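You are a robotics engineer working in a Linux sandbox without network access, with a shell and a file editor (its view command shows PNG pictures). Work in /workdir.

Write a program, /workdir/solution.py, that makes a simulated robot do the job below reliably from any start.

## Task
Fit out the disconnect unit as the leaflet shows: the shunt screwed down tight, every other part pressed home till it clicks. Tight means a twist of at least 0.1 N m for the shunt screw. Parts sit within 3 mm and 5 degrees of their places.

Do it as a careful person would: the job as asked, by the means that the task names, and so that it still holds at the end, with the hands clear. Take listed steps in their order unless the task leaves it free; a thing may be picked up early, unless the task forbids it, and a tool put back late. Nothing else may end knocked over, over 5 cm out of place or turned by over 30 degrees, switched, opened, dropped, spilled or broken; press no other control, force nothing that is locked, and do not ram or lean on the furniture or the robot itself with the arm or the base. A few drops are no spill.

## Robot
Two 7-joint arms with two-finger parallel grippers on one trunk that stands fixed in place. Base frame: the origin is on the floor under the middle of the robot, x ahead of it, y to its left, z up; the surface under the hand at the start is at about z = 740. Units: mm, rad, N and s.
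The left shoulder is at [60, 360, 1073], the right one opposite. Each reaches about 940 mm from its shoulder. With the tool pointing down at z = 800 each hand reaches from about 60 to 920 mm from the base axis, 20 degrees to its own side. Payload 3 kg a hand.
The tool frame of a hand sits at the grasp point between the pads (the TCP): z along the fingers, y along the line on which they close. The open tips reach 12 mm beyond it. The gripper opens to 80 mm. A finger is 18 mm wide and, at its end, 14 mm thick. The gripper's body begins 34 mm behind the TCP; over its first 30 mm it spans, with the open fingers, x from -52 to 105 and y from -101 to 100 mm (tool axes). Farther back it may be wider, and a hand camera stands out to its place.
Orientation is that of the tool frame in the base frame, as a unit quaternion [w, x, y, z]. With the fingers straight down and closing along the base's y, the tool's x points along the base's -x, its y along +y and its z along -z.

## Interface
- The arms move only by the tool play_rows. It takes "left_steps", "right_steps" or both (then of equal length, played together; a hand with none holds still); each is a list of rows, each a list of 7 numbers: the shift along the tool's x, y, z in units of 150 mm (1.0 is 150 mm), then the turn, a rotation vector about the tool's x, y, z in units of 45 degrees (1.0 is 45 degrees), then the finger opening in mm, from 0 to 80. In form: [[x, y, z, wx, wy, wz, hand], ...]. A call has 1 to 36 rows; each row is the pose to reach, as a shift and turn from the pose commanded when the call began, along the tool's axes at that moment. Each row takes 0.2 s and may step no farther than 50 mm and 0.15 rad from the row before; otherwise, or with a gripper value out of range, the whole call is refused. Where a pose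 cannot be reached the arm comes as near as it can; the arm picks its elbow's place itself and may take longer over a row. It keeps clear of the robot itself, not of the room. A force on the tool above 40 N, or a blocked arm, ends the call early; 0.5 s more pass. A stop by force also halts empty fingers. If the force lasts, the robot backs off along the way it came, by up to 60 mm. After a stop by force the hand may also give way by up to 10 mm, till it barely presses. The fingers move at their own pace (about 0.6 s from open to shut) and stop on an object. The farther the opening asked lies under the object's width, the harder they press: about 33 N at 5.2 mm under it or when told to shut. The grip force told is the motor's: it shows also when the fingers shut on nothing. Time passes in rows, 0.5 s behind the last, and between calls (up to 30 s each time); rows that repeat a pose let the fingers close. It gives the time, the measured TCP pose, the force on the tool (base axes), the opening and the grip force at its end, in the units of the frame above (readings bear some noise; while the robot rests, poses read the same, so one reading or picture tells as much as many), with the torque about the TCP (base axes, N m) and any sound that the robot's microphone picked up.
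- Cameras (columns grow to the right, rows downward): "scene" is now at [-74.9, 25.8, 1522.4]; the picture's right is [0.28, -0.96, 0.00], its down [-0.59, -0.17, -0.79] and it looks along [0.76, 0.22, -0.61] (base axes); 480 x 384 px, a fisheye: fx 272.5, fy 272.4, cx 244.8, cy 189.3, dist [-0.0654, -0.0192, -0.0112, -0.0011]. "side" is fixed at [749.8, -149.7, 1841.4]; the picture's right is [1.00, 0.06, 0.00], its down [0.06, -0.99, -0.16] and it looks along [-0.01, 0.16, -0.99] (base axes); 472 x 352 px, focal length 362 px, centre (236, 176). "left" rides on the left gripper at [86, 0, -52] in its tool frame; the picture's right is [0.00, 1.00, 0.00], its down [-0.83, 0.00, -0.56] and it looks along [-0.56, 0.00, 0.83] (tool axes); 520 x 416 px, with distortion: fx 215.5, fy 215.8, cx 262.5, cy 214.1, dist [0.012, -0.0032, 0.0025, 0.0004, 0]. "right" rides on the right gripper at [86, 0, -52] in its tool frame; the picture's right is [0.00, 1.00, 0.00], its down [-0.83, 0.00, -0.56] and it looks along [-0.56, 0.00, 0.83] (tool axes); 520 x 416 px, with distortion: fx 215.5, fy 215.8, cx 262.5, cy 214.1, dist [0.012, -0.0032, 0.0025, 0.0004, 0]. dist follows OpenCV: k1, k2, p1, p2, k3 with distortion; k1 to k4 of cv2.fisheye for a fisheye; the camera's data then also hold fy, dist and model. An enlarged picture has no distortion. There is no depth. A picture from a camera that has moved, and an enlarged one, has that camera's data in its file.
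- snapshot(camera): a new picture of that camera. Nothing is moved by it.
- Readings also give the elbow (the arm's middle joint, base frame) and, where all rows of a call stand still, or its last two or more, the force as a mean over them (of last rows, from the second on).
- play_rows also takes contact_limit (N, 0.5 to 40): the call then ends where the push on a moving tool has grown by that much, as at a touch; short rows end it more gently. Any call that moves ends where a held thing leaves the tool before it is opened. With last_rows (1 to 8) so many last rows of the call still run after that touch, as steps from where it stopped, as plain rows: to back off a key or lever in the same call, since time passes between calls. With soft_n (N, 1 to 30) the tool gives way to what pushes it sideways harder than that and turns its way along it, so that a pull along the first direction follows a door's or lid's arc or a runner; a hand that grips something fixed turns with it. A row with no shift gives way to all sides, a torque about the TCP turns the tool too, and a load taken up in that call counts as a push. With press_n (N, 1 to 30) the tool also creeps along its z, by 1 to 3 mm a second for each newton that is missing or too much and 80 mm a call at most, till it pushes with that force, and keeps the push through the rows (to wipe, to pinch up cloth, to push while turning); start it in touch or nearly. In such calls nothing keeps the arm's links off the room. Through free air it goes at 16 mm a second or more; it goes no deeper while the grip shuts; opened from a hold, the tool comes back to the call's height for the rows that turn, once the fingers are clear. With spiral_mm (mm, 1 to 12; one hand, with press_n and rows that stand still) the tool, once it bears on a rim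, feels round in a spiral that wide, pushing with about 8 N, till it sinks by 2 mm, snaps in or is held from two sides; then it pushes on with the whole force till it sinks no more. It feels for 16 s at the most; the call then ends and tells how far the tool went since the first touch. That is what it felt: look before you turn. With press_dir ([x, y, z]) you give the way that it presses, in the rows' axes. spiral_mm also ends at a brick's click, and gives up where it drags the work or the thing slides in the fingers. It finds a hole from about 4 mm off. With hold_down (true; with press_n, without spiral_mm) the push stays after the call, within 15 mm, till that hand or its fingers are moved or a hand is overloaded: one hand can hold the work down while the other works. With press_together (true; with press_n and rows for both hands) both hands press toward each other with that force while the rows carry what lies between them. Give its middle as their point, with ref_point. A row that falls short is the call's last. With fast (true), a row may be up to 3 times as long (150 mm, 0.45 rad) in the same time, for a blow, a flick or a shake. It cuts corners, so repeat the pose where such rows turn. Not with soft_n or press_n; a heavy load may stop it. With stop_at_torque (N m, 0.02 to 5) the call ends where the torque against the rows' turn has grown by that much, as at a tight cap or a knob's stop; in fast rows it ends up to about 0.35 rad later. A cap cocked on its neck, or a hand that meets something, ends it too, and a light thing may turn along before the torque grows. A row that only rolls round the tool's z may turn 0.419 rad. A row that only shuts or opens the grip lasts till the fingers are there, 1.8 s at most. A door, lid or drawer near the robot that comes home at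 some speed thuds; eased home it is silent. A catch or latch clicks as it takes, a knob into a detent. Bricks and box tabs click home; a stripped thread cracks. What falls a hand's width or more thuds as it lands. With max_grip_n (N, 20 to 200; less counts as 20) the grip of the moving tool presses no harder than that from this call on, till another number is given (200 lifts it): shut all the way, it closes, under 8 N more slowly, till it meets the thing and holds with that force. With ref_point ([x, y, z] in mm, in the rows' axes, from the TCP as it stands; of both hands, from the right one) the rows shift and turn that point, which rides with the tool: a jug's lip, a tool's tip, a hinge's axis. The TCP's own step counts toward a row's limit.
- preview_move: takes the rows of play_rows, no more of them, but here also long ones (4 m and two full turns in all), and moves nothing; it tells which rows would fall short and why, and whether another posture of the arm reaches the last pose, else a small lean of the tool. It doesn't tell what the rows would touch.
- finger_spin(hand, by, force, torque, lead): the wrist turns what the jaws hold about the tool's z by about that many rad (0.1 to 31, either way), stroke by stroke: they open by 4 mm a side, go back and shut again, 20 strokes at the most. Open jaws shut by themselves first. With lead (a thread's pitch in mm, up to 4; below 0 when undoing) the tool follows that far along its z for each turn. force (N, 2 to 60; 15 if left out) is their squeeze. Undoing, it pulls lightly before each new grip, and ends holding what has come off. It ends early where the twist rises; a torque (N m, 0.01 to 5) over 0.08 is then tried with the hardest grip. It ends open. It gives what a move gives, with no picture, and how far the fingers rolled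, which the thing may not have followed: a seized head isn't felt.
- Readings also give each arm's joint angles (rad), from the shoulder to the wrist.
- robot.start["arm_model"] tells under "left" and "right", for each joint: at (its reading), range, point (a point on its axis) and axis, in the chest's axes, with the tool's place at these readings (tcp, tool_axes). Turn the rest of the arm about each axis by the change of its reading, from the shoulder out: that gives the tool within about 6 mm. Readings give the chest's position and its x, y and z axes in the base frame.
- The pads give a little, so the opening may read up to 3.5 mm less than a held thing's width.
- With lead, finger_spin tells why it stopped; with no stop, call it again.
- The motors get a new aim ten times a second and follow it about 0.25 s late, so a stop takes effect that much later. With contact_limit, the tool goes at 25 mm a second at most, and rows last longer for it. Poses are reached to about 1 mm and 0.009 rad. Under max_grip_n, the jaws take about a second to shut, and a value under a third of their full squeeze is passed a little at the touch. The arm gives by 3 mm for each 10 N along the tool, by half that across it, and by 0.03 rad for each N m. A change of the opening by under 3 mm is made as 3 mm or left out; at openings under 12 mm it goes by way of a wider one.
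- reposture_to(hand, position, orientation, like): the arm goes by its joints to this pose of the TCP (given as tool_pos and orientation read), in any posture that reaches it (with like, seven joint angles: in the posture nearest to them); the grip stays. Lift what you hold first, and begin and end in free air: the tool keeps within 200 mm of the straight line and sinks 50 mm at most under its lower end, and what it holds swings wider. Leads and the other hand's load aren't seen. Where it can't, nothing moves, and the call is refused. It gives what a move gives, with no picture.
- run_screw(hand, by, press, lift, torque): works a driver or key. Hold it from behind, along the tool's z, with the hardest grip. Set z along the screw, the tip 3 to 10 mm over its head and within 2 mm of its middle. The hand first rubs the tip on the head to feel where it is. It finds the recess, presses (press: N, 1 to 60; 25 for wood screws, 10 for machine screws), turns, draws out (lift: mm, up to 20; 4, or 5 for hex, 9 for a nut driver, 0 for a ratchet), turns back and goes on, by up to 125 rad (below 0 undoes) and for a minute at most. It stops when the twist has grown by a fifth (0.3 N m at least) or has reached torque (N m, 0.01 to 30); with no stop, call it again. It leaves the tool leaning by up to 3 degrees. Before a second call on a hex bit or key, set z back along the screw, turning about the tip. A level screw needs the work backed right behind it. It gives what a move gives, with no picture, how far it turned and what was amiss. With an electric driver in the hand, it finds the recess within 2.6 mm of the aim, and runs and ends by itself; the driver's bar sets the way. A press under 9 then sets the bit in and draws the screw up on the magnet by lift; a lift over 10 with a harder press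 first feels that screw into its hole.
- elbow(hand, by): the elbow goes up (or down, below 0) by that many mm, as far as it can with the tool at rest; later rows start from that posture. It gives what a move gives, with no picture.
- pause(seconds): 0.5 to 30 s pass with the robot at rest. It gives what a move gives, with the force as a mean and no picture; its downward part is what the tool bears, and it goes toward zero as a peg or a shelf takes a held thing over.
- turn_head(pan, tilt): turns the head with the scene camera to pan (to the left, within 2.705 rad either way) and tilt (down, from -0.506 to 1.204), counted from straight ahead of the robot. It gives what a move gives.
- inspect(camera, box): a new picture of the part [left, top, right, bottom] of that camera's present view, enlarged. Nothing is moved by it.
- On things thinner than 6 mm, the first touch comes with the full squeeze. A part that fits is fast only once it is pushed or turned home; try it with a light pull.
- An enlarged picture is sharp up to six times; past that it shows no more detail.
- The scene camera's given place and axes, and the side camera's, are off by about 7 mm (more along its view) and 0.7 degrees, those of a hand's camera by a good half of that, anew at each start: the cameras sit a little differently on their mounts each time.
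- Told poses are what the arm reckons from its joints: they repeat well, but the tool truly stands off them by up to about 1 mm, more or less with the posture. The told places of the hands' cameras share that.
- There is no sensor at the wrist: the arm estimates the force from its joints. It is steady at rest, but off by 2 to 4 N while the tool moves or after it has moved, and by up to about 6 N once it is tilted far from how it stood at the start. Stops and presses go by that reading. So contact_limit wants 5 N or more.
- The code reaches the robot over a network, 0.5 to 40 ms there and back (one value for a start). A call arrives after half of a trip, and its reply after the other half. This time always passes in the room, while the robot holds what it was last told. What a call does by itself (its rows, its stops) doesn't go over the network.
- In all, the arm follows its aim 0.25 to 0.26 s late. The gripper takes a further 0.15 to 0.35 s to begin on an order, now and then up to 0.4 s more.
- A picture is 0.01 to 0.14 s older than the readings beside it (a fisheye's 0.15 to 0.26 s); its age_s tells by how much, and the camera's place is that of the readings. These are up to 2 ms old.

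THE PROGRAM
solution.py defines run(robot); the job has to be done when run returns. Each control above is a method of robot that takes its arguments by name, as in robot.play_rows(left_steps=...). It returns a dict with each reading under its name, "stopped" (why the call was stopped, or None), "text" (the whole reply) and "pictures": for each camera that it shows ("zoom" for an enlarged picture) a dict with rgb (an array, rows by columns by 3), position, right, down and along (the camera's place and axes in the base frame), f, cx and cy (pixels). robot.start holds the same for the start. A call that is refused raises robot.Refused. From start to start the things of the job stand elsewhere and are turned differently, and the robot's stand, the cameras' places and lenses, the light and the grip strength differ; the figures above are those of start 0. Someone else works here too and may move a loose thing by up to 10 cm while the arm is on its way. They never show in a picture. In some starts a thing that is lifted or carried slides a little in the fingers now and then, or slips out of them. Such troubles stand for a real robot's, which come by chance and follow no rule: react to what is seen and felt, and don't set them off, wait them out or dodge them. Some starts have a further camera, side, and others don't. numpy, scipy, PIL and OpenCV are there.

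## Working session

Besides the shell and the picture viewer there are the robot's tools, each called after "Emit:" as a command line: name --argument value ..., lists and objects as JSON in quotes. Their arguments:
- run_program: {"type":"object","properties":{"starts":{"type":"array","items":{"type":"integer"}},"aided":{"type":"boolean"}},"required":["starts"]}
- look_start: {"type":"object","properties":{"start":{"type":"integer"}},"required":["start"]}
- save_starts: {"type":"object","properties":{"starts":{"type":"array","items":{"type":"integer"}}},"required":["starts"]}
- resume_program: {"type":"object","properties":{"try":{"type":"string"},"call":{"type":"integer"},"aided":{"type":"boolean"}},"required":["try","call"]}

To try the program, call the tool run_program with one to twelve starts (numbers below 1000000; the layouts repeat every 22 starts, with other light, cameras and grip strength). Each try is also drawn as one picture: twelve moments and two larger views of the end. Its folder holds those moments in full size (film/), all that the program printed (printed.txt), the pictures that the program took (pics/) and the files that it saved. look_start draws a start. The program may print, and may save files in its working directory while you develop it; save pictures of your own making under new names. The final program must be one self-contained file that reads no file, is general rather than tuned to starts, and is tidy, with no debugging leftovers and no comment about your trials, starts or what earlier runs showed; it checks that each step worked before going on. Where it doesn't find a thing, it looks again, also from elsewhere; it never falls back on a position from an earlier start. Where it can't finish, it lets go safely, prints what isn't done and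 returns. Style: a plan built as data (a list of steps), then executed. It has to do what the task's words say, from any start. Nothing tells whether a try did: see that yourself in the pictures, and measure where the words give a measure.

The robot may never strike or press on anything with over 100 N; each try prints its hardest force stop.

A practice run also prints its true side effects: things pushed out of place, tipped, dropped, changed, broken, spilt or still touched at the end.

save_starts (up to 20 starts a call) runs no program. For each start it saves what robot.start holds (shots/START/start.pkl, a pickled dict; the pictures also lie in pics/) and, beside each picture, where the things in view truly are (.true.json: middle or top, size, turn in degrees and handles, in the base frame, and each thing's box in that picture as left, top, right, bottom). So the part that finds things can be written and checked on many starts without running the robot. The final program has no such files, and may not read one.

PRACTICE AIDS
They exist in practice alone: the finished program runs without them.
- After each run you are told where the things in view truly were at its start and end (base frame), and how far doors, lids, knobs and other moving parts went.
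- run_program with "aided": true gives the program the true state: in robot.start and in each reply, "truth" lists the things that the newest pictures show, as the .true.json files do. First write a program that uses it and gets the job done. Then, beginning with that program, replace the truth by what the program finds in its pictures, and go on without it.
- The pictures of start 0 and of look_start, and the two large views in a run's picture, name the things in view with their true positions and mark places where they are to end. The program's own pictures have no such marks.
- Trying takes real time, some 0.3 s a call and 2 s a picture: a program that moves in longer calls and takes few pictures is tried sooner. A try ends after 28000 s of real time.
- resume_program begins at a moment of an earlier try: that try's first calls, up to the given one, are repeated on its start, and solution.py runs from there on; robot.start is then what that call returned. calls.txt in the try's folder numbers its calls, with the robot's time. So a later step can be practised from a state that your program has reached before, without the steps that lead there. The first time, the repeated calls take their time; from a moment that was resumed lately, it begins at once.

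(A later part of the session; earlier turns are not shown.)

```bash
cd /workdir && cat src/0_head.py src/1_things.py
```

```text
"""Fits out the disconnect unit as its leaflet shows.

Things are found by fitting their outlines to the hand cameras' pictures. The job is the list PLAN at the end.
Units: mm, degrees, N. A pose is a 4 x 4 matrix.
"""
import contextlib
import copy
import functools
import itertools
import re
from collections import namedtuple
from dataclasses import dataclass

import cv2
import numpy as np
from numpy.linalg import inv, norm
from scipy.optimize import least_squares
from scipy.spatial.transform import Rotation


class Trouble(Exception):
    """A step cannot be finished."""


# ---------------------------------------------------------------- poses

def shift(x=0.0, y=0.0, z=0.0):
    pose = np.eye(4)
    pose[:3, 3] = x, y, z
    return pose


def turn(x=0.0, y=0.0, z=0.0):
    """The turn by this rotation vector."""
    pose = np.eye(4)
    pose[:3, :3] = cv2.Rodrigues(np.radians([x, y, z], dtype=float))[0]
    return pose


def offset(six):
    return shift(*six[:3]) @ turn(*six[3:6])


def difference(a, b):
    """The shift and turn that lead from pose a to pose b, in the axes of a."""
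    step = inv(a) @ b
    return np.r_[step[:3, 3], Rotation.from_matrix(step[:3, :3]).as_rotvec(degrees=True)]


def carry(pose, points):
    return np.asarray(points, float) @ pose[:3, :3].T + pose[:3, 3]


def raised(pose, by):
    return shift(z=by) @ pose


def distance(a, b):
    return norm(a[:3, 3] - b[:3, 3])


def heading(pose):
    """How far the pose's y axis is turned about the vertical."""
    return np.degrees(np.arctan2(-pose[0, 1], pose[1, 1]))


def upright(pose):
    return pose[2, 2] > 0.9


def wrap(angle, middle=0.0):
    return (angle - middle + 180) % 360 - 180 + middle


def pointing(yaw, tilt):
    """Fingers down, turned by yaw, then tilted about their closing line so that the camera rises."""
    return turn(z=yaw) @ turn(y=180 + tilt)


# ---------------------------------------------------------------- what the things look like

BENCH_TOP = 740.0
# How a colour differs from its surroundings, in red, green and blue. Metal may differ in any way.
TINTS = {"dark": (-1, -1, -1), "white": (1, 1, 1), "orange": (1, -0.2, -0.8), "red": (1, -1, 0), "blue": (-1, 0, 1),
         "yellow": (0.5, 0.5, -1), "copper": (1, -0.8, -0.2), "brown": (1, -1, -0.3), "window": (-1, 0.2, 0.8),
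         "metal": (0, 0, 0)}
# The least and greatest hue (degrees) and saturation that a colour may show.
HUES = {"orange": (8, 44, 0.5, 1), "red": (-25, 12, 0.45, 1), "blue": (195, 245, 0.4, 1),
        "yellow": (28, 68, 0.35, 1), "copper": (2, 42, 0.3, 1), "brown": (2, 50, 0.25, 1),
        "white": (-60, 300, 0, 0.25)}

# A convex piece of a thing. One with no colour only hides other pieces and is in the hand's way.
Solid = namedtuple("Solid", "colour corners round", defaults=[False])


def ring(width, depth, radius):
    if not radius:
        return np.array([[width, depth], [-width, depth], [-width, -depth], [width, -depth]]) / 2
    angles = (np.arange(4)[:, None] + np.linspace(0, 1, 5)).ravel() * np.pi / 2
    signs = np.repeat([[1, 1], [-1, 1], [-1, -1], [1, -1]], 5, axis=0)
    return signs * (np.array([width, depth]) / 2 - 0.999 * radius) + 0.999 * radius * np.c_[np.cos(angles), np.sin(angles)]


def block(colour, x, y, width, depth, low, high, radius=0.0, bevel=0.0):
    """An upright block; radius rounds its upright edges, bevel those of its top."""
    layers = [(low, 0.0), (high - bevel, 0.0), (high - 0.29 * bevel, 0.29 * bevel), (high, bevel)]
    rings = [(ring(width - 2 * less, depth - 2 * less, radius - less) + (x, y), z) for z, less in dict.fromkeys(layers)]
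    return Solid(colour, np.vstack([np.c_[points, np.full(len(points), z)] for points, z in rings]))


def mark(colour, x, y, width, depth, z, radius=0.0):
    return block(colour, x, y, width, depth, z, z, radius)


def roll(colour, start, end, diameter, bevel=0.0):
    """A cylinder along x; bevel rounds the rim at its end."""
    corners = block(colour, 0, 0, diameter, diameter, 0, abs(end - start), diameter / 2, bevel).corners[:, [2, 0, 1]]
    return Solid(colour, corners * [np.sign(end - start), 1, 1] + [start, 0, 0], True)


def lathed(colour, *profile):
    """An upright round solid, from pairs of height and diameter."""
    return Solid(colour, np.vstack([block(colour, 0, 0, width, width, z, z, width / 2).corners for z, width in profile]))


RELAY_BLADES = [(0, 8, 6.3, 0.8), (0, -8, 0.8, 6.3), (8, 0, 0.8, 6.3), (-8, 0, 0.8, 6.3)]


def relay_socket(colour, x, y):
    return [block(colour, x, y, 31.2, 31.2, 36, 48, 2.5)] + [
        mark("dark", x + a, y + b, max(width + 0.4, 1.7), max(depth + 0.4, 1.7), 48) for a, b, width, depth in RELAY_BLADES]


def blade_socket(colour, x, y):
    return [block(colour, x, y, 13.3, 34.2, 36, 47, 2)] + [mark("dark", x, y + b, 1.7, 8.5, 47) for b in (-7.3, 7.3)]


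# Where the jaws may take a thing: the hand's yaw, the width between the jaws, and the middle of the pads.
Grip = namedtuple("Grip", "yaw width point")


def grips(height, along_x=None, along_y=None, x=0.0):
    """The grips that close along a thing's x and y, given its widths there; the narrower one comes first."""
    both = [Grip(yaw, width, (x, 0, height)) for yaw, width in ((90, along_x), (0, along_y)) if width]
    return tuple(sorted(both, key=lambda grip: grip.width))


@dataclass
class Kind:
    """A kind of thing. Its frame has z up, with the origin under its middle, on the face that it rests on."""
    solids: list
    colour: str             # a colour that it shows ...
    spot: tuple             # ... in line with this point
    rest: float = 0.0       # height of the origin over the bench, where it is laid out
    symmetry: int = 180     # the least turn about z after which it looks the same
    foot: float = 0.0       # how far its pins reach under the origin
    sunk: float = 14.0      # how far it has to rise to come clear of what it is laid out on
    skirt: float = 0.0      # how far it comes down round what it covers
    grips: tuple = ()       # where it is taken from above, the better ones first
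    pinches: tuple = ()     # where it can be taken from any side, when it has fallen over or changes hands
    side: str = "right"     # the hand that takes it
    rolls: tuple = (0,)     # turns about its x after which it looks the same
    rests: tuple = ()       # its poses on the unit at which it can be put aside
    steady: bool = False    # whether it stands on the bare bench
    wobble: float = 0.4     # how far it may lean toward one pad
    shiny: bool = False     # whether only its hue tells it from what is around it
    clear: bool = False     # whether it can be seen through
    bulky: bool = False     # whether it fills the view of the hand that holds it
    stand: tuple = ()       # the solids of what it is laid out on
    base: str = ""          # the thing that it stands in, and by which it is found

    def likenesses(self):
        """The turns after which it looks the same."""
        return [turn(z=angle) @ turn(x=roll) for angle in range(0, 360, max(self.symmetry, 15)) for roll in self.rolls]

    def angle(self, a, b):
        """The angle between two of its poses, as far as it shows."""
        return min(norm(difference(a, b @ alike)[3:]) for alike in self.likenesses())

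    def radius(self):
        """How far it reaches from its spot."""
        return max(norm(solid.corners - self.spot, axis=1).max() for solid in self.solids if solid.colour)

    def laid_out(self):
        """The height of the surface on which it is laid out, and its pose on that."""
        above = -boxes_of(self.stand)[:, 1, 2].min() if self.stand else 0
        return BENCH_TOP + self.rest - above, shift(z=above)

    def tumbles(self):
        """Its poses on a surface at height zero: on each face, edge and corner that it may come to rest on."""
        corners = np.vstack([solid.corners for solid in self.solids])
        attitudes = [turn(x=tip) @ turn(z=spin) for tip in (range(0, 181, 45) if self.pinches else (0,))
                     for spin in (range(0, self.symmetry, 45) if tip % 180 else (0,))]
        return [raised(attitude, -carry(attitude, corners)[:, 2].min()) for attitude in attitudes]


TRAY = (block(None, 0, 0, 70, 56, -18, 0),)


def relay(colour):
    solids = [block(colour, 0, 0, 27.6, 27.6, 2.8, 24.6, 1.8, 1.4), mark("dark", 0, -10.5, 15.8, 2.9, 24.6),
              block("dark", 0, 0, 28, 28, 0, 2.8, 1)] + [block("metal", *blade, -11, 0) for blade in RELAY_BLADES]
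    return Kind(solids, colour, (0, 0, 17), rest=18, symmetry=360, foot=11, grips=grips(16, 28, 28),
                pinches=grips(4, 28, 28), side="left", stand=TRAY)


def blade_fuse(colour):
    solids = [block(colour, 0, 0, 9.2, 29.4, 16.2, 18.6, 0.7), block(colour, 0, 0, 8.4, 27, 0, 16.2, 1)]
    solids += [mark("white", 0, y, 1.4, 3.6, 18.6) for y in (10.2, -10.2)]
    solids += [block("metal", 0, y, 0.8, 8, -10, 0) for y in (7.3, -7.3)]
    return Kind(solids, colour, (0, 0, 13), rest=18, foot=10, grips=grips(13, 9, 29),
                pinches=grips(2, 8, 27) + grips(-2, along_y=27), side="left", stand=TRAY)


KINDS = {
    "unit": Kind(
        relay_socket("orange", -88, 30) + relay_socket("white", -42, 30)
        + blade_socket("red", -92, -28) + blade_socket("blue", -62, -28)
        + [mark("white", 25, 37, 56, 17, 45.4, 2), block(None, 25, 37, 56, 17, 36, 45.3)]
        + [mark("dark", 25 + a, 37, 3.2, 3.2, 45.4, 1.6) for a in (-17, 17)]
        + [block("white", 5, -37, 80.2, 26.2, 36, 51.3, 2), block("orange", 84, 0, 32.1, 54.1, 36, 75.3, 3),
           block("white", 10, 0, 62, 21.8, 36, 40.6, 1), block(None, 0, 0, 226, 116, 6, 36),
           block(None, 0, 0, 276, 140, 0, 6), block(None, 0, 0, 268, 24, 6, 32)]
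        + [block(None, 10 + a, 0, 16, 22, 40.6, 57) for a in (-23, 23)],
        "blue", (-62, -28, 47), symmetry=360),
    "shunt": Kind(
        [block("copper", 0, 0, 71.9, 17.9, 0, 6.6, 0.5), block("dark", 0, 0, 18, 17.6, 6.6, 18.4)]
        + [block("copper", a, 0, 4, 17.9, 6.6, 18.6, 0.3) for a in (-11, 11)],
        "copper", (18, 0, 6.6), grips=grips(17, along_x=26) + grips(15, along_y=18)
        + tuple(Grip(yaw, 32, (0, 0, 18)) for yaw in (55, 125, 40, 140, 70, 110, 25, 155)),
        pinches=grips(3, along_y=18) + grips(17, along_x=26) + grips(3, along_x=72), steady=True),
    "screw": Kind(
        [lathed("yellow", (0, 10.7), (2.9, 10.7), (3.8, 9.6), (4.2, 7.4)), lathed("yellow", (0, 5.9), (-10.7, 5.9), (-12, 3.4))],
        "yellow", (0, 0, 3), rest=26, symmetry=1, foot=12, grips=grips(4.5, along_y=11), pinches=grips(-14, along_y=6),
        wobble=3, shiny=True, stand=(block(None, 0, 0, 60, 60, -26, -8),)),
    "cartridge fuse": Kind(
        [roll("dark", -3.7, 3.7, 13.5)] + [roll("white", 3.7 * way, 14.9 * way, 13.4) for way in (1, -1)]
        + [roll("metal", 14.9 * way, 25.5 * way, 14, 1.1) for way in (1, -1)],
        "white", (9, 0, 7), rest=31, foot=7, grips=grips(3, along_y=14), rolls=(0, -8, 8, -16, 16), steady=True,
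        stand=(block(None, 0, 0, 80, 56, -31, -13), block(None, -18, 0, 7, 26, -13, -1), block(None, 18, 0, 7, 26, -13, -1))),
    "resistor": Kind(
        [block("yellow", 0, 0, 50, 14.4, 0.3, 14.3, 1, 1)] + [block("metal", a, 0, 3, 3, -8, 0.3, 1.5) for a in (-17, 17)],
        "yellow", (0, 0, 10), rest=18, foot=8, grips=grips(11, along_x=50) + grips(11, along_y=14),
        pinches=grips(5, 50, 14), side="left", rests=(shift(-63, -28, 46.7),), stand=TRAY),
    "white relay": relay("white"),
    "orange relay": relay("orange"),
    "blue fuse": blade_fuse("blue"),
    "red fuse": blade_fuse("red"),
    "cover": Kind(
        [block("dark", -4.3, 0, 55.2, 13.6, 48.6, 70, 3, 3), mark("orange", 84, 0, 40.6, 62.6, 48.5, 2),
         mark("window", 84, 0, 25.4, 47.4, 48.3, 1), mark("yellow", -70.4, -48, 60.2, 12.2, 48.8),
         block(None, 0, 0, 230, 120, 0, 48)],
        "yellow", (-70, -48, 49), symmetry=360, grips=grips(62, 56, 14, x=-4.3)
        + tuple(Grip(yaw, 57, (-4.3, 0, 62)) for yaw in (78, 102, 66, 114)), side="left", skirt=46, steady=True, clear=True, bulky=True),
    "service plug": Kind(
        [block("orange", 0, 0, 34, 56, 0, 10.7, 4, 1.3), block("orange", 0, 0, 13, 46.2, 10.7, 30.2, 3, 3),
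         block("dark", 0, 0, 21.8, 43.8, -21.3, -0.8, 1.6)],
        "orange", (0, 0, 22), rest=26.8, foot=23, sunk=25, grips=grips(23, 13, 46), pinches=grips(-14, 22, 44),
        stand=(block(None, 0, 0, 60, 56, -27, -9),)),
    "driver": Kind(
        [block("orange", 0, 0, 42, 42, 116.9, 219.5, 6.7, 6), mark("dark", 0, 0, 9.9, 2.2, 219.5),
         mark("dark", 0, 0, 2.2, 9.9, 219.5), block(None, 0, 0, 32, 32, 88, 116.7), block(None, 0, 0, 10, 74, 97, 107),
         block(None, 0, 0, 6.4, 6.4, 0, 88)],
        "orange", (0, 0, 170), rest=6, symmetry=360, sunk=66, base="block", bulky=True,
        grips=grips(203, along_x=42) + tuple(Grip(yaw, 54, (0, 0, 203)) for yaw in (76, 104, 62, 118)),
        pinches=grips(130, along_y=42) + grips(150, along_x=42) + grips(195, 42, 42)),
    "block": Kind(
        [block("brown", 0, 0, 105, 70, 0, 70), mark("dark", 0, 0, 9, 9, 70, 4.5)], "brown", (25, 0, 70)),
}


def kind_of(name):
    return KINDS[name.rstrip(" 12")]


def hand_boxes(opening):
    """Five steps of each finger, then the body, its knob, the wrist and the camera, as opposite corners in the tool frame."""
    finger = np.array([[[-9, 0, -6], [9, 14.4, 10.5]], [[-9, 8, -10], [9, 16.4, -6]], [[-9.5, 10, -15], [9.5, 19, -10]],
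                       [[-10, 12, -21], [10, 22.5, -15]], [[-11, 14, -34], [11, 29, -21]]])
    finger[:, :, 1] += opening / 2
    return np.vstack([finger, np.sort(finger * [1, -1, 1], axis=1),
                      [[[-26, -102, -48], [26, 102, -34]], [[-32, -102, -100], [32, 102, -48]],
                       [[-52, -15, -68], [-26, 15, -34]], [[-60, -60, -270], [60, 60, -100]],
                       [[26, -16, -80], [105, 16, -34]]]])


def finger_solids(opening):
    """The pads and their backings, as the hand's camera sees them."""
    pad = block("dark", 0, 4.55, 18, 8.9, -5.15, 9.3).corners
    backing = block("white", 9, 11.55, 0, 5, -6.1, 9.45).corners
    return [Solid(colour, (corners + [0, opening / 2, 0]) * [1, sign, 1])
            for sign in (1, -1) for colour, corners in (("dark", pad), ("white", backing))]


def boxes_of(solids, axes=np.eye(3)):
    """How far each solid reaches along the axes, either way."""
    return np.array([[along.min(0), along.max(0)] for along in (solid.corners @ axes.T for solid in solids)])
```

```bash
cd /workdir && cat src/2_vision.py
```

```text
# ---------------------------------------------------------------- seeing

# Axes that box in a cylinder along x closely.
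ROUND_AXES = np.array([[1, 0, 0]] + [[0, np.cos(angle), np.sin(angle)] for angle in np.arange(8) * np.pi / 8])
# Points on a thing's outline: in its frame, in the picture, their outward normals there, and their tints.
Outline = namedtuple("Outline", "points pixels normals tints")
# Solids to be fitted to a picture, and the (pose, boxes) of things that may hide them.
Sight = namedtuple("Sight", "picture solids screens")


class Picture:
    """An enlarged picture, with the tool's pose and the jaws' opening at the time."""

    def __init__(self, data, arm):
        self.image = cv2.GaussianBlur(data["rgb"].astype(np.float32), (0, 0), 0.8)
        self.focal, self.centre = data["f"], np.array([data["cx"], data["cy"]])
        self.tool, self.opening, self.arm = arm.pose, arm.opening, arm

    @property
    def camera(self):
        return self.tool @ self.arm.mount

    def hues(self):
        """The same picture with light and shade evened out."""
        even = copy.copy(self)
        even.image = 150 * self.image / (self.image.max(2, keepdims=True) + 12)
        return even

    def pixels(self, points):
        """Where points of the camera's frame appear."""
        return self.focal * points[..., :2] / points[..., 2:] + self.centre

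    def shows(self, pixels, margin=5):
        return ((pixels > margin) & (pixels < np.array(self.image.shape[1::-1]) - margin)).all(-1)

    def scale(self, point):
        """Pixels for each mm at a point of the base frame."""
        return self.focal / max(carry(inv(self.camera), point)[2], 30)

    def mask(self, colour):
        hue, saturation, value = cv2.split(cv2.cvtColor(self.image / 255, cv2.COLOR_RGB2HSV))
        hue = wrap(hue, 120)
        low, high, pale, deep = HUES[colour]
        bright = np.median(value) * (1.05 if colour == "white" else 0.35)
        return (hue >= low) & (hue <= high) & (saturation >= pale) & (saturation <= deep) & (value > min(bright, 0.85))


def camera_pose(data):
    pose = shift(*data["position"])
    pose[:3, :3] = Rotation.from_matrix(np.c_[data["right"], data["down"], data["along"]]).as_matrix()
    return pose


def ray_entries(eye, points, boxes):
    """For each ray from the eye through a point, and each box: where it enters (1 is at the point), or infinity."""
    ways = points - eye
    ways = np.where(abs(ways) < 1e-9, 1e-9, ways)[:, None]
    a, b = (boxes[:, 0] - eye) / ways, (boxes[:, 1] - eye) / ways
    first, last = np.minimum(a, b).max(2), np.maximum(a, b).min(2)
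    return np.where((first < last) & (last > 0), first, np.inf)


def outline(sight, view, spacing=5.0, margin=5):
    """The visible outline of the solids, to within margin of the picture's rim; view is their pose in the camera's frame."""
    picture, pieces = sight.picture, []
    for index, solid in enumerate(sight.solids):
        ahead = carry(view, solid.corners)
        if solid.colour is None or ahead[:, 2].min() < 5:
            continue
        flat = picture.pixels(ahead)
        start = cv2.convexHull(flat.astype(np.float32), returnPoints=False)[:, 0]
        end = np.roll(start, -1)
        sides = flat[end] - flat[start]
        lengths = norm(sides, axis=1) + 1e-9
        if lengths.sum() < 10 and not np.ptp(solid.corners[:, 2]):
            continue
        count = int(np.clip(lengths.sum() / spacing, 10, 400))
        along = (np.arange(count) + 0.5) / count * lengths.sum()
        k = np.searchsorted(np.cumsum(lengths), along)
        left = ((np.cumsum(lengths)[k] - along) / lengths[k])[:, None]
        pieces.append(np.c_[solid.corners[start[k]] * left + solid.corners[end[k]] * (1 - left),
                            sides[k, ::-1] * [1, -1] / lengths[k, None],
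                            np.tile(TINTS[solid.colour] / (norm(TINTS[solid.colour]) + 1e-9), (count, 1)), np.full(count, index)])
    table = np.vstack(pieces + [np.zeros((0, 9))])
    table = table[picture.shows(picture.pixels(carry(view, table[:, :3])), margin)]
    ahead, normals, owner = carry(view, table[:, :3]), table[:, 3:5], table[:, 8].astype(int)
    axes = ROUND_AXES if any(solid.round for solid in sight.solids) else np.eye(3)
    boxes = boxes_of(sight.solids, axes)
    bulky = (boxes[:, 1] - boxes[:, 0]).min(1) > 0
    colours = np.array([str(solid.colour) for solid in sight.solids])
    others = bulky & (owner[:, None] != np.arange(len(boxes)))
    hidden, back = np.zeros(len(table), bool), inv(view)
    for aside in (-2.0, 2.5):
        beside = ahead + np.c_[normals * aside * ahead[:, 2:] / picture.focal, np.zeros(len(table))]
        entries = np.where(others, ray_entries(axes @ back[:3, 3], carry(back, beside) @ axes.T, boxes), np.inf)
        first = entries.min(1)
        alike = bulky[owner] & (colours[owner] == colours[entries.argmin(1)]) & np.isfinite(first)
        hidden |= (first < 1 - 1.2 / ahead[:, 2]) | (aside > 0) & alike
        for pose, screen in sight.screens:
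            into = inv(pose) @ picture.camera
            hidden |= (ray_entries(into[:3, 3], carry(into, beside), screen) < 1).any(1)
    return Outline(table[~hidden, :3], picture.pixels(ahead[~hidden]), normals[~hidden], table[~hidden, 5:8])


def find_edges(sight, line, reach):
    """The edge of the right tint within reach (pixels) of each point of an outline, and how distinct it is (0 to 1)."""
    steps = np.arange(-reach - 1, reach + 1.01, 0.5)
    profile = 0.0
    for aside in (-1.2, 0.0, 1.2):
        at = (line.pixels + aside * line.normals[:, ::-1] * [1, -1])[:, None] + steps[:, None] * line.normals[:, None]
        profile = profile + cv2.remap(sight.picture.image, at.astype(np.float32), None, cv2.INTER_LINEAR,
                                      borderMode=cv2.BORDER_REPLICATE) / 3
    slope = profile[:, :-2] - profile[:, 2:]
    slope = np.where(line.tints.any(1, keepdims=True), (slope * line.tints[:, None]).sum(2), norm(slope, axis=2))
    before, here, after = slope[:, :-2], slope[:, 1:-1], slope[:, 2:]
    merit = np.where((here >= before) & (here >= after), here * np.exp(-0.5 * (steps[2:-2] / reach) ** 2), -1.0)
    best = np.arange(len(merit)), merit.argmax(1)
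    bend = np.minimum(before[best] - 2 * here[best] + after[best], -1e-6)
    found = steps[2:-2][best[1]] + 0.25 * np.clip((before[best] - after[best]) / bend, -2, 2)
    return line.pixels + found[:, None] * line.normals, np.clip((here[best] - 2) / 5, 0, 1) * (merit[best] > 0)


def fit(sights, views, spread, reaches=(3, 2, 1.2, 0.7, 0.5), start=None):
    """Adjusts some numbers, expected within spread of zero, till the outlines lie on the pictures' edges.

    views(numbers) gives each sight's pose in its camera's frame. Edges are sought within each of the reaches (mm) in turn.
    Returns the numbers and the share of the outlines that was seen.
    """
    spread = np.maximum(spread, 1e-4)
    numbers, share = np.zeros(len(spread)) if start is None else np.array(start, float), 0.0
    for reach in reaches:
        seen = []
        for index, (sight, view) in enumerate(zip(sights, views(numbers))):
            line = outline(sight, view)
            if len(line.points):
                scale = sight.picture.focal / np.median(carry(view, line.points)[:, 2])
                seen.append((index, line, scale, *find_edges(sight, line, max(2.0, reach * scale))))
        if sum(len(line.points) for _, line, *_ in seen) < 10:
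            return numbers, 0.0

        def misses(values):
            poses = views(values)
            return np.concatenate([((sights[k].picture.pixels(carry(poses[k], line.points)) - edges) * line.normals).sum(1)
                                   / scale for k, line, scale, edges, _ in seen])

        distinct = np.concatenate([weights for *_, weights in seen])
        grain = np.concatenate([np.full(len(weights), 1 / scale) for _, _, scale, _, weights in seen])
        miss = misses(numbers)
        slopes = np.array([misses(numbers + 0.01 * unit) - miss for unit in np.eye(len(numbers))]).T / 0.01
        change = np.zeros(len(numbers))
        for _ in range(6):
            weight = distinct / (1 + ((miss + slopes @ change) / np.maximum(0.3 * reach, 0.5 * grain)) ** 2) / (0.3 + grain) ** 2
            change = np.linalg.solve(slopes.T @ (slopes * weight[:, None]) + np.diag(spread ** -2.0),
                                     -slopes.T @ (weight * miss) - numbers / spread ** 2)
        numbers = numbers + change
        share = np.mean(distinct * (abs(miss + slopes @ change) < 0.3 + 0.7 * grain))
    return numbers, share


def fit_pose(sights, guess, spread, reaches=(3, 2, 1.2, 0.7, 0.5), about=None):
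    """The pose near the guess that suits the pictures best; spread is in the axes of about, or else of the guess."""
    about = guess if about is None else about
    backs, rest = [inv(sight.picture.camera) @ about for sight in sights], inv(about) @ guess
    numbers, share = fit(sights, lambda six: [back @ offset(six) @ rest for back in backs], spread, reaches)
    return about @ offset(numbers) @ rest, share


def share_across(sight, pose, ways):
    """The share of the outline that is seen at this pose among those parts that a shift would move; the least for the ways."""
    picture, back = sight.picture, inv(sight.picture.camera)
    line = outline(sight, back @ pose)
    if len(line.points) < 10:
        return 0.0
    scale = picture.focal / np.median(carry(back @ pose, line.points)[:, 2])
    edges, distinct = find_edges(sight, line, max(2.0, 0.5 * scale))
    seen = distinct * (norm(edges - line.pixels, axis=1) < 0.3 * scale + 0.7)
    moves = (picture.pixels(carry(back @ shift(*way) @ pose, line.points)) - line.pixels for way in ways)
    return min(np.average(seen, weights=(move * line.normals).sum(1) ** 2 + 1e-9) for move in moves)


class Contrast:
    """Tells how well an outline, moved about in a picture, meets edges there within about blur pixels."""

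    def __init__(self, picture, blur):
        smooth = cv2.GaussianBlur(picture.image, (0, 0), blur)
        level = smooth.max(2, keepdims=True) + 30
        self.slopes = np.stack([np.gradient(smooth, axis=axis) * blur / level for axis in (1, 0)], 2)
        self.picture = picture

    def rate(self, line, moves):
        """A rate for each move; a move is one shift in pixels for all points of the outline, or one for each."""
        every = np.flatnonzero(line.tints.any(1))[::1 + len(line.points) // 150]
        if len(every) < 8:
            return np.zeros(len(moves))
        at = line.pixels[every] + (moves[:, None] if moves.ndim == 2 else moves[:, every])
        inside = self.picture.shows(at, 1)
        at = np.rint(at * inside[..., None]).astype(int)
        wanted = -line.normals[every, :, None] * line.tints[every, None, :]
        return (np.tanh(np.einsum("mpac,pac->mp", self.slopes[at[..., 1], at[..., 0]], wanted) / 0.06) * inside).mean(1)


def align(sight, guess, radius):
    """The guess, shifted across the line of sight by up to radius (mm) to where its outline meets most edges."""
    picture = sight.picture
    view = inv(picture.camera) @ guess
    line = outline(sight, view, 3)
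    if len(line.points) < 8:
        return guess
    scale = picture.focal / np.median(carry(view, line.points)[:, 2])
    grid = np.mgrid[-12:13, -12:13].reshape(2, -1).T * radius / 12
    rates = Contrast(picture, max(1.0, scale * radius / 10)).rate(line, grid * scale)
    best = grid[(rates * (1 - 0.15 * (norm(grid, axis=1) / radius) ** 2)).argmax()]
    return shift(*picture.camera[:3, :2] @ best) @ guess


def slides(sight, guess, pads):
    """Likely poses of a thing that may have slid and turned between the pads."""
    picture, back = sight.picture, inv(sight.picture.camera)
    contrast = Contrast(picture, max(1.0, 0.7 * picture.scale(pads[:3, 3])))
    shifts = np.mgrid[-12:13, 0:1, -8:17].reshape(3, -1).T @ pads[:3, :3].T
    for pitch in range(-36, 37, 6):
        pose = pads @ turn(y=pitch) @ inv(pads) @ guess
        line = outline(sight, back @ pose, 6)
        rates = contrast.rate(line, picture.pixels(carry(back, carry(pose, line.points) + shifts[:, None])) - line.pixels)
        yield shift(*shifts[(rates - norm(shifts, axis=1) / 150).argmax()]) @ pose


def search(picture, kind, lies, allowed, keep=8):
    """The likeliest poses of a thing in a picture, best first.

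    lies are pairs of the height of a surface and the thing's pose on it, but for its place and heading.
    allowed(places, height) tells at which places (n x 2) there is such a surface.
    """
    camera, contrast, found = picture.camera, None, []
    back, eye, in_tool = inv(camera), camera[:3, 3], inv(picture.tool)
    rows, columns = np.nonzero(picture.mask(kind.colour))
    rays = np.c_[(np.c_[columns, rows] - picture.centre) / picture.focal, np.ones(len(rows))] @ camera[:3, :3].T
    behind_hand = ray_entries(carry(in_tool, eye), carry(in_tool, eye + rays), hand_boxes(picture.opening)[:-1])
    rays = rays[(rays[:, 2] < -0.3) & np.isinf(behind_hand).all(1)]
    corners = np.vstack([solid.corners for solid in kind.solids if solid.colour])
    for height, lie in lies:
        level, span = height + carry(lie, kind.spot)[2], norm(np.ptp(carry(lie, corners)[:, :2], axis=0))
        seeds = np.unique(np.rint((eye + rays * (level - eye[2]) / rays[:, 2:])[:, :2] / 2) @ (1, 1j))
        seeds = 2 * np.c_[seeds.real, seeds.imag]
        seeds = seeds[allowed(seeds, height)]
        tiles = np.unique(seeds // 50 @ (1, 1j), return_inverse=True)[1]
        surface = (shift(z=height - 1), np.array([[[0, -2000, -100], [2000, 2000, 0]]]))
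        for tile in np.flatnonzero(np.bincount(tiles) > 3):
            places = np.c_[seeds[tiles == tile], np.full((tiles == tile).sum(), level)]
            middle = places.mean(0)
            contrast = contrast or Contrast(picture, max(1.0, 1.3 * picture.scale(middle)))
            moves = picture.pixels(carry(back, places)) - picture.pixels(carry(back, middle))
            for yaw in np.arange(0, kind.symmetry if abs(lie[2, 2]) > 0.99 else 360, min(10, np.degrees(7 / span))):
                about_spot = turn(z=yaw) @ shift(*-carry(lie, kind.spot)) @ lie
                line = outline(Sight(picture, kind.solids, [surface]), back @ shift(*middle) @ about_spot, 3, -999)
                rates = contrast.rate(line, moves)
                found.append((rates.max(), shift(*places[rates.argmax()]) @ about_spot))
    best = []
    for rate, pose in sorted(found, key=lambda entry: -entry[0]):
        if len(best) < keep and rate > 0.2 and all(distance(pose, other) > 8 or kind.angle(pose, other) > 25 for other in best):
            best.append(pose)
    return best
```

```bash
cd /workdir && cat src/3a_arm.py src/3b_grasps.py
```

```text
# ---------------------------------------------------------------- moving

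FINGER_END = np.array([9, 14.4, 10.5])      # a corner of the shut fingers' tips
SHUT = 1.0              # jaws that are less open than this are empty
PAD_DEPTH = 2.0         # from the tool point to the middle of the pads
LONGEST_STRETCH = 704   # from shoulder to wrist, a little short of a straight arm
SPREAD = 0.2            # how far the tool strays outward for each mm that the arm gives under a downward press


def surface_points(boxes, spacing):
    points = []
    for low, high in boxes:
        grid = np.stack(np.meshgrid(*[np.linspace(a, b, int((b - a) / spacing) + 2) for a, b in zip(low, high)]), -1)
        points.append(grid[((grid == low) | (grid == high)).any(-1)])
    return np.vstack(points)


@functools.cache
def hand_points(opening):
    """Points on the fingers and on the rest of the hand, in the tool frame."""
    boxes = hand_boxes(opening)
    return surface_points(boxes[:10], 5), surface_points(boxes[10:], 12)


def box_gap(points, boxes):
    """The least gap between the points and the boxes, up to 40 mm; below zero where a point is inside one."""
    near = points[((points < boxes[:, 1].max(0) + 40) & (points > boxes[:, 0].min(0) - 40)).all(1), None]
    outside = np.maximum(near - boxes[:, 1], boxes[:, 0] - near)
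    return (norm(np.maximum(outside, 0), axis=2) + np.minimum(outside.max(2), 0)).min(initial=40.0)


def clearance(points, columns):
    """The least gap between the points and things given as (pose, boxes). There is no room under upright ones."""
    return min(box_gap(carry(inv(pose), points), boxes - [[0, 0, 1000 * upright(pose)], [0, 0, 0]]) for pose, boxes in columns)


def ground(places, columns):
    """How high the things, given as (pose, boxes), reach at each of the places (n x 2)."""
    sky, floor = np.array([0, 0, 1e7]), np.c_[places, np.zeros(len(places))]
    entries = [ray_entries(carry(inv(pose), sky), carry(inv(pose), floor), boxes).min(1) for pose, boxes in columns]
    return sky[2] * (1 - np.min(entries + [np.ones(len(places))], axis=0))


class Arm:
    """One arm with its gripper and camera."""

    def __init__(self, robot, side):
        self.robot, self.side, self.sign = robot, side, 1 if side == "left" else -1
        self.read(robot.start)
        self.aim, self.jaws = self.pose, 80.0
        self.lens = robot.start["pictures"][side]
        self.told_mount = self.mount = inv(self.pose) @ camera_pose(self.lens)
        self.shoulder = (np.array(robot.start["chest position"])
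                         + np.array(robot.start["arm_model"][side]["point"][0]) @ np.array(robot.start["chest axes"]))
        self.held = None    # the name of what the jaws hold ...
        self.hold = None    # ... and its pose in the tool frame
        self.clicked = False    # whether a click has been heard, and no pop since

    def read(self, reply):
        w, x, y, z = reply[self.side + "_orientation"]
        self.pose = shift(*reply[self.side + "_tool_pos"])
        self.pose[:3, :3] = Rotation.from_quat([x, y, z, w]).as_matrix()
        self.force, self.opening = np.array(reply[self.side + "_wrist_force"]), reply[self.side + "_opening"]
        self.reply = reply
        return reply

    def yaw(self, pose):
        """The heading of a pose, counted within the range that the wrist can turn through."""
        return wrap(heading(pose), -70 * self.sign)

    def slack(self, pose):
        """How far a pose lies inside what the arm can reach: in mm of stretch, or half degrees of the wrist's turn or bend."""
        flange, fingers = carry(pose, [0, 0, -207]) - self.shoulder, pose[:3, 2]
        along = flange @ fingers
        stretch = np.hypot(along, np.sqrt(flange @ flange - along ** 2) - 88)
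        twist = self.sign * (np.degrees(np.arctan2(flange[1], flange[0])) - self.yaw(pose))
        outward = flange[:2] / norm(flange[:2])
        bend = np.degrees(np.arctan2(flange[2], flange[:2] @ outward) - np.arctan2(fingers[2], fingers[:2] @ outward))
        spare_bend = bend - 96 + 0.14 * stretch if fingers[2] < -0.5 else np.inf
        return min(LONGEST_STRETCH - stretch, 2 * (204 - twist), 2 * (twist + 110), 2 * spare_bend)

    def between(self, start, goal, step):
        """Evenly spaced poses up to the goal, at most step mm and 7.5 degrees apart."""
        yaws = self.yaw(start), self.yaw(goal)
        first = turn(z=-yaws[0]) @ shift(*-start[:3, 3]) @ start
        lean = difference(first, turn(z=-yaws[1]) @ shift(*-goal[:3, 3]) @ goal)[3:]
        count = int(max(distance(start, goal) / step, (abs(yaws[1] - yaws[0]) + norm(lean)) / 7.5)) + 1
        return [shift(*(start[:3, 3] + part * (goal - start)[:3, 3])) @ turn(z=yaws[0] + part * (yaws[1] - yaws[0]))
                @ first @ turn(*lean * part) for part in np.arange(1, count + 1) / count]

    def through(self, goals, step):
        """Evenly spaced poses along straight lines from one goal to the next."""
        return [pose for start, goal in zip([self.aim, *goals], goals) for pose in self.between(start, goal, step)]

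    def row(self, pose):
        return [*map(float, difference(self.aim, pose) / [150, 150, 150, 45, 45, 45]), float(self.jaws)]

    def reaches(self, goals):
        """Whether the robot expects to get through the goals without falling short."""
        poses = self.through(goals, 30)
        rows = [self.row(pose) for pose in poses[::-1][::len(poses) // 36 + 1][::-1]]
        text = self.robot.preview_move(**{self.side + "_steps": rows})["text"]
        log("preview", self.side, six(goals[-1]), text[:300])  # DEV
        return "every row is in reach" in text

    def play(self, poses, **options):
        """Plays the poses as rows. Returns whether it got through them without a stop."""
        while poses:
            rows = list(itertools.takewhile(lambda row: 45 * norm(row[3:6]) < 160, map(self.row, poses[:36])))
            self.read(self.robot.play_rows(**{self.side + "_steps": rows}, **options))
            for sound in re.findall("snap|click|pop", str(self.reply.get("heard"))):
                self.clicked = sound != "pop"
            if self.reply["stopped"]:
                self.aim = self.pose
                return False
            self.aim, poses = poses[len(rows) - 1], poses[len(rows):]
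        return True

    def move(self, *goals, step=30.0):
        """Moves through free air, in straight lines."""
        if not self.play(self.through(goals, step)):
            raise Trouble(f"the {self.side} arm was stopped: {self.reply['stopped']}")
        for _ in range(2):
            miss = difference(self.pose, goals[-1])
            if norm(miss[:3]) < 1.6 and norm(miss[3:]) < 0.8:
                return
            self.aim = self.pose
            self.play(self.between(self.aim, goals[-1], step))
        if distance(self.pose, goals[-1]) > 3:
            self.aim = self.pose
            raise Trouble(f"the {self.side} arm fell short of its goal")

    def settle(self, goal):
        """Moves to the goal and makes up for what the joints lag behind."""
        self.move(goal, step=12)
        for _ in range(3):
            miss = carry(goal, self.hold[:3, 3]) - carry(self.pose, self.hold[:3, 3])
            if norm(miss[:2]) > 0.35:
                self.play([shift(*0.7 * miss[:2]) @ self.aim])

    def check_hold(self):
        if self.held and self.opening < SHUT:
            raise Trouble(f"the {self.held} is not between the jaws")

    def set_jaws(self, opening):
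        self.jaws = float(np.clip(opening, 0, 80))
        self.play([self.aim] * 2)

    def feel_to(self, goal, force, step=4.0):
        """Moves slowly toward the goal till something is touched. Returns whether it got there."""
        return self.play(self.between(self.aim, goal, step), contact_limit=force)

    def press(self, force, seconds=1, way=(0, 0), **options):
        """Presses down for so long, then goes this way along the bench with the push kept.

        The arm spreads under the load, so the press leans toward the shoulder to come out straight.
        """
        inward = (self.shoulder - self.aim[:3, 3])[:2]
        down = np.r_[SPREAD * inward / norm(inward), -1] @ self.aim[:3, :3]
        poses = [self.aim] * int(5 * seconds) + self.between(self.aim, shift(*way) @ self.aim, 5)
        self.play(poses, press_n=force, press_dir=(down / norm(down)).tolist(), **options)
        self.aim = self.pose

    def look(self, points=None, margin=8.0):
        """A picture enlarged on these points of the base frame, or the whole view."""
        size = np.array(self.lens["rgb"].shape[1::-1], float)
        low, high = np.zeros(2), size
        if points is not None:
            ahead = carry(inv(self.pose @ self.mount), np.reshape(points, (-1, 3)))
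            depth = np.maximum(ahead[:, 2:], 20)
            pixels = self.lens["f"] * ahead[:, :2] / depth + (self.lens["cx"], self.lens["cy"])
            pad = self.lens["f"] * margin / depth + 3
            low, high = np.clip((pixels - pad).min(0), 0, size), np.clip((pixels + pad).max(0), 0, size)
            half = size * np.clip(((high - low) / size).max(), 1 / 6, 1) / 2
            middle = np.clip((low + high) / 2, half, size - half)
            low, high = middle - half, middle + half
        reply = self.robot.inspect(camera=self.side, box=[int(round(edge)) for edge in (*low, *high)])
        return Picture(reply["pictures"]["zoom"], self)

    def facing(self, point, away, yaw, tilt):
        """The tool's pose at which its camera looks at the point from so far away."""
        attitude = pointing(yaw, tilt)
        return shift(*(np.array(point) - carry(attitude @ self.mount, [0, 0, away]))) @ attitude


# ---------------------------------------------------------------- grasps

TAKE_GAP, LEAVE_GAP = 9.0, 4.0      # how much wider than a thing the jaws are when they come and go
# A way to hold a thing: its pose in the tool frame, its width between the jaws, and how awkward it is.
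Grasp = namedtuple("Grasp", "hold width cost")


def hold_at(grip, flip, tilt, higher=0.0, back=0.0):
    return inv(shift(*grip.point) @ shift(z=higher) @ pointing(grip.yaw + flip, tilt) @ shift(z=-PAD_DEPTH - back))


def flips(kind):
    return (0, 180) if kind.symmetry > 180 else (0,)


def by_cost(grasps):
    return sorted((grasp for grasp in grasps if grasp.cost < np.inf), key=lambda grasp: grasp.cost)


@functools.cache
def grasps_of(name):
    """The ways to hold a thing from above, the easiest first."""
    kind = kind_of(name)
    return by_cost(Grasp(hold_at(grip, flip, tilt, higher), grip.width, min(2 * rank, 5) + abs(tilt) / 9 + higher / 2)
                   for rank, grip in enumerate(kind.grips) for flip in flips(kind)
                   for tilt in range(-75, 76, 3) for higher in (0, 2, 4))


@functools.cache
def pinches_of(name):
    """The ways to hold a thing from the side or from below, the easiest first."""
    kind, boxes = kind_of(name), boxes_of(kind_of(name).solids)

    def rated(grip, flip, tilt, back):
        hold = hold_at(grip, flip, tilt, back=back)
        fingers, body = (box_gap(carry(inv(hold), points), boxes) for points in hand_points(grip.width + TAKE_GAP))
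        pad = [(x, grip.width / 2 - 1.5, z) for x in (-5, 0, 5) for z in (0, 3, 6)]
        cost = abs(abs(tilt) - 90) / 20 + back / 2 + max(0, 16 - body) / 4
        return Grasp(hold, grip.width, cost if fingers > 1 and body > 6 and box_gap(carry(inv(hold), pad), boxes) < 0 else np.inf)

    ways = itertools.product(kind.pinches, flips(kind), range(-180, 180, 10), (0, 2, 4, 5, 6, 7, 8, 10, 13, 16))
    return by_cost(itertools.starmap(rated, ways))


def choose(name, grasps, *surcharges):
    """The cheapest of the grasps once the surcharges are added, or None. The first surcharge also picks the thing's likeness."""
    best, least, turns = None, np.inf, kind_of(name).likenesses()
    for grasp in itertools.takewhile(lambda grasp: grasp.cost < least, grasps):
        twins = [grasp._replace(hold=grasp.hold @ inv(alike)) for alike in turns]
        more, twin = min(((surcharges[0](twin), twin) for twin in twins), key=lambda pair: pair[0])
        cost = grasp.cost + more
        for surcharge in surcharges[1:]:
            cost += surcharge(twin) if cost < least else 0
        if cost < least:
            best, least = twin._replace(cost=cost), cost
    return best


def cost_of(grasp):
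    return grasp.cost if grasp else np.inf


def crowding(first, second):
    """How tight it is for two hands to hold a thing by these grasps, and for each to come and go; infinite if they can't."""
    cost = 0.0
    for back, (fixed, moving) in itertools.product((0, 20, 50), ((first, second), (second, first))):
        into, boxes = fixed.hold @ inv(moving.hold) @ shift(z=-back), hand_boxes(fixed.width)
        for points, least in zip(hand_points(moving.width + TAKE_GAP), (2.5, 6)):
            gap = box_gap(carry(into, points), boxes)
            if gap < least:
                return np.inf
            cost = max(cost, least + 3 - gap)
    return cost
```

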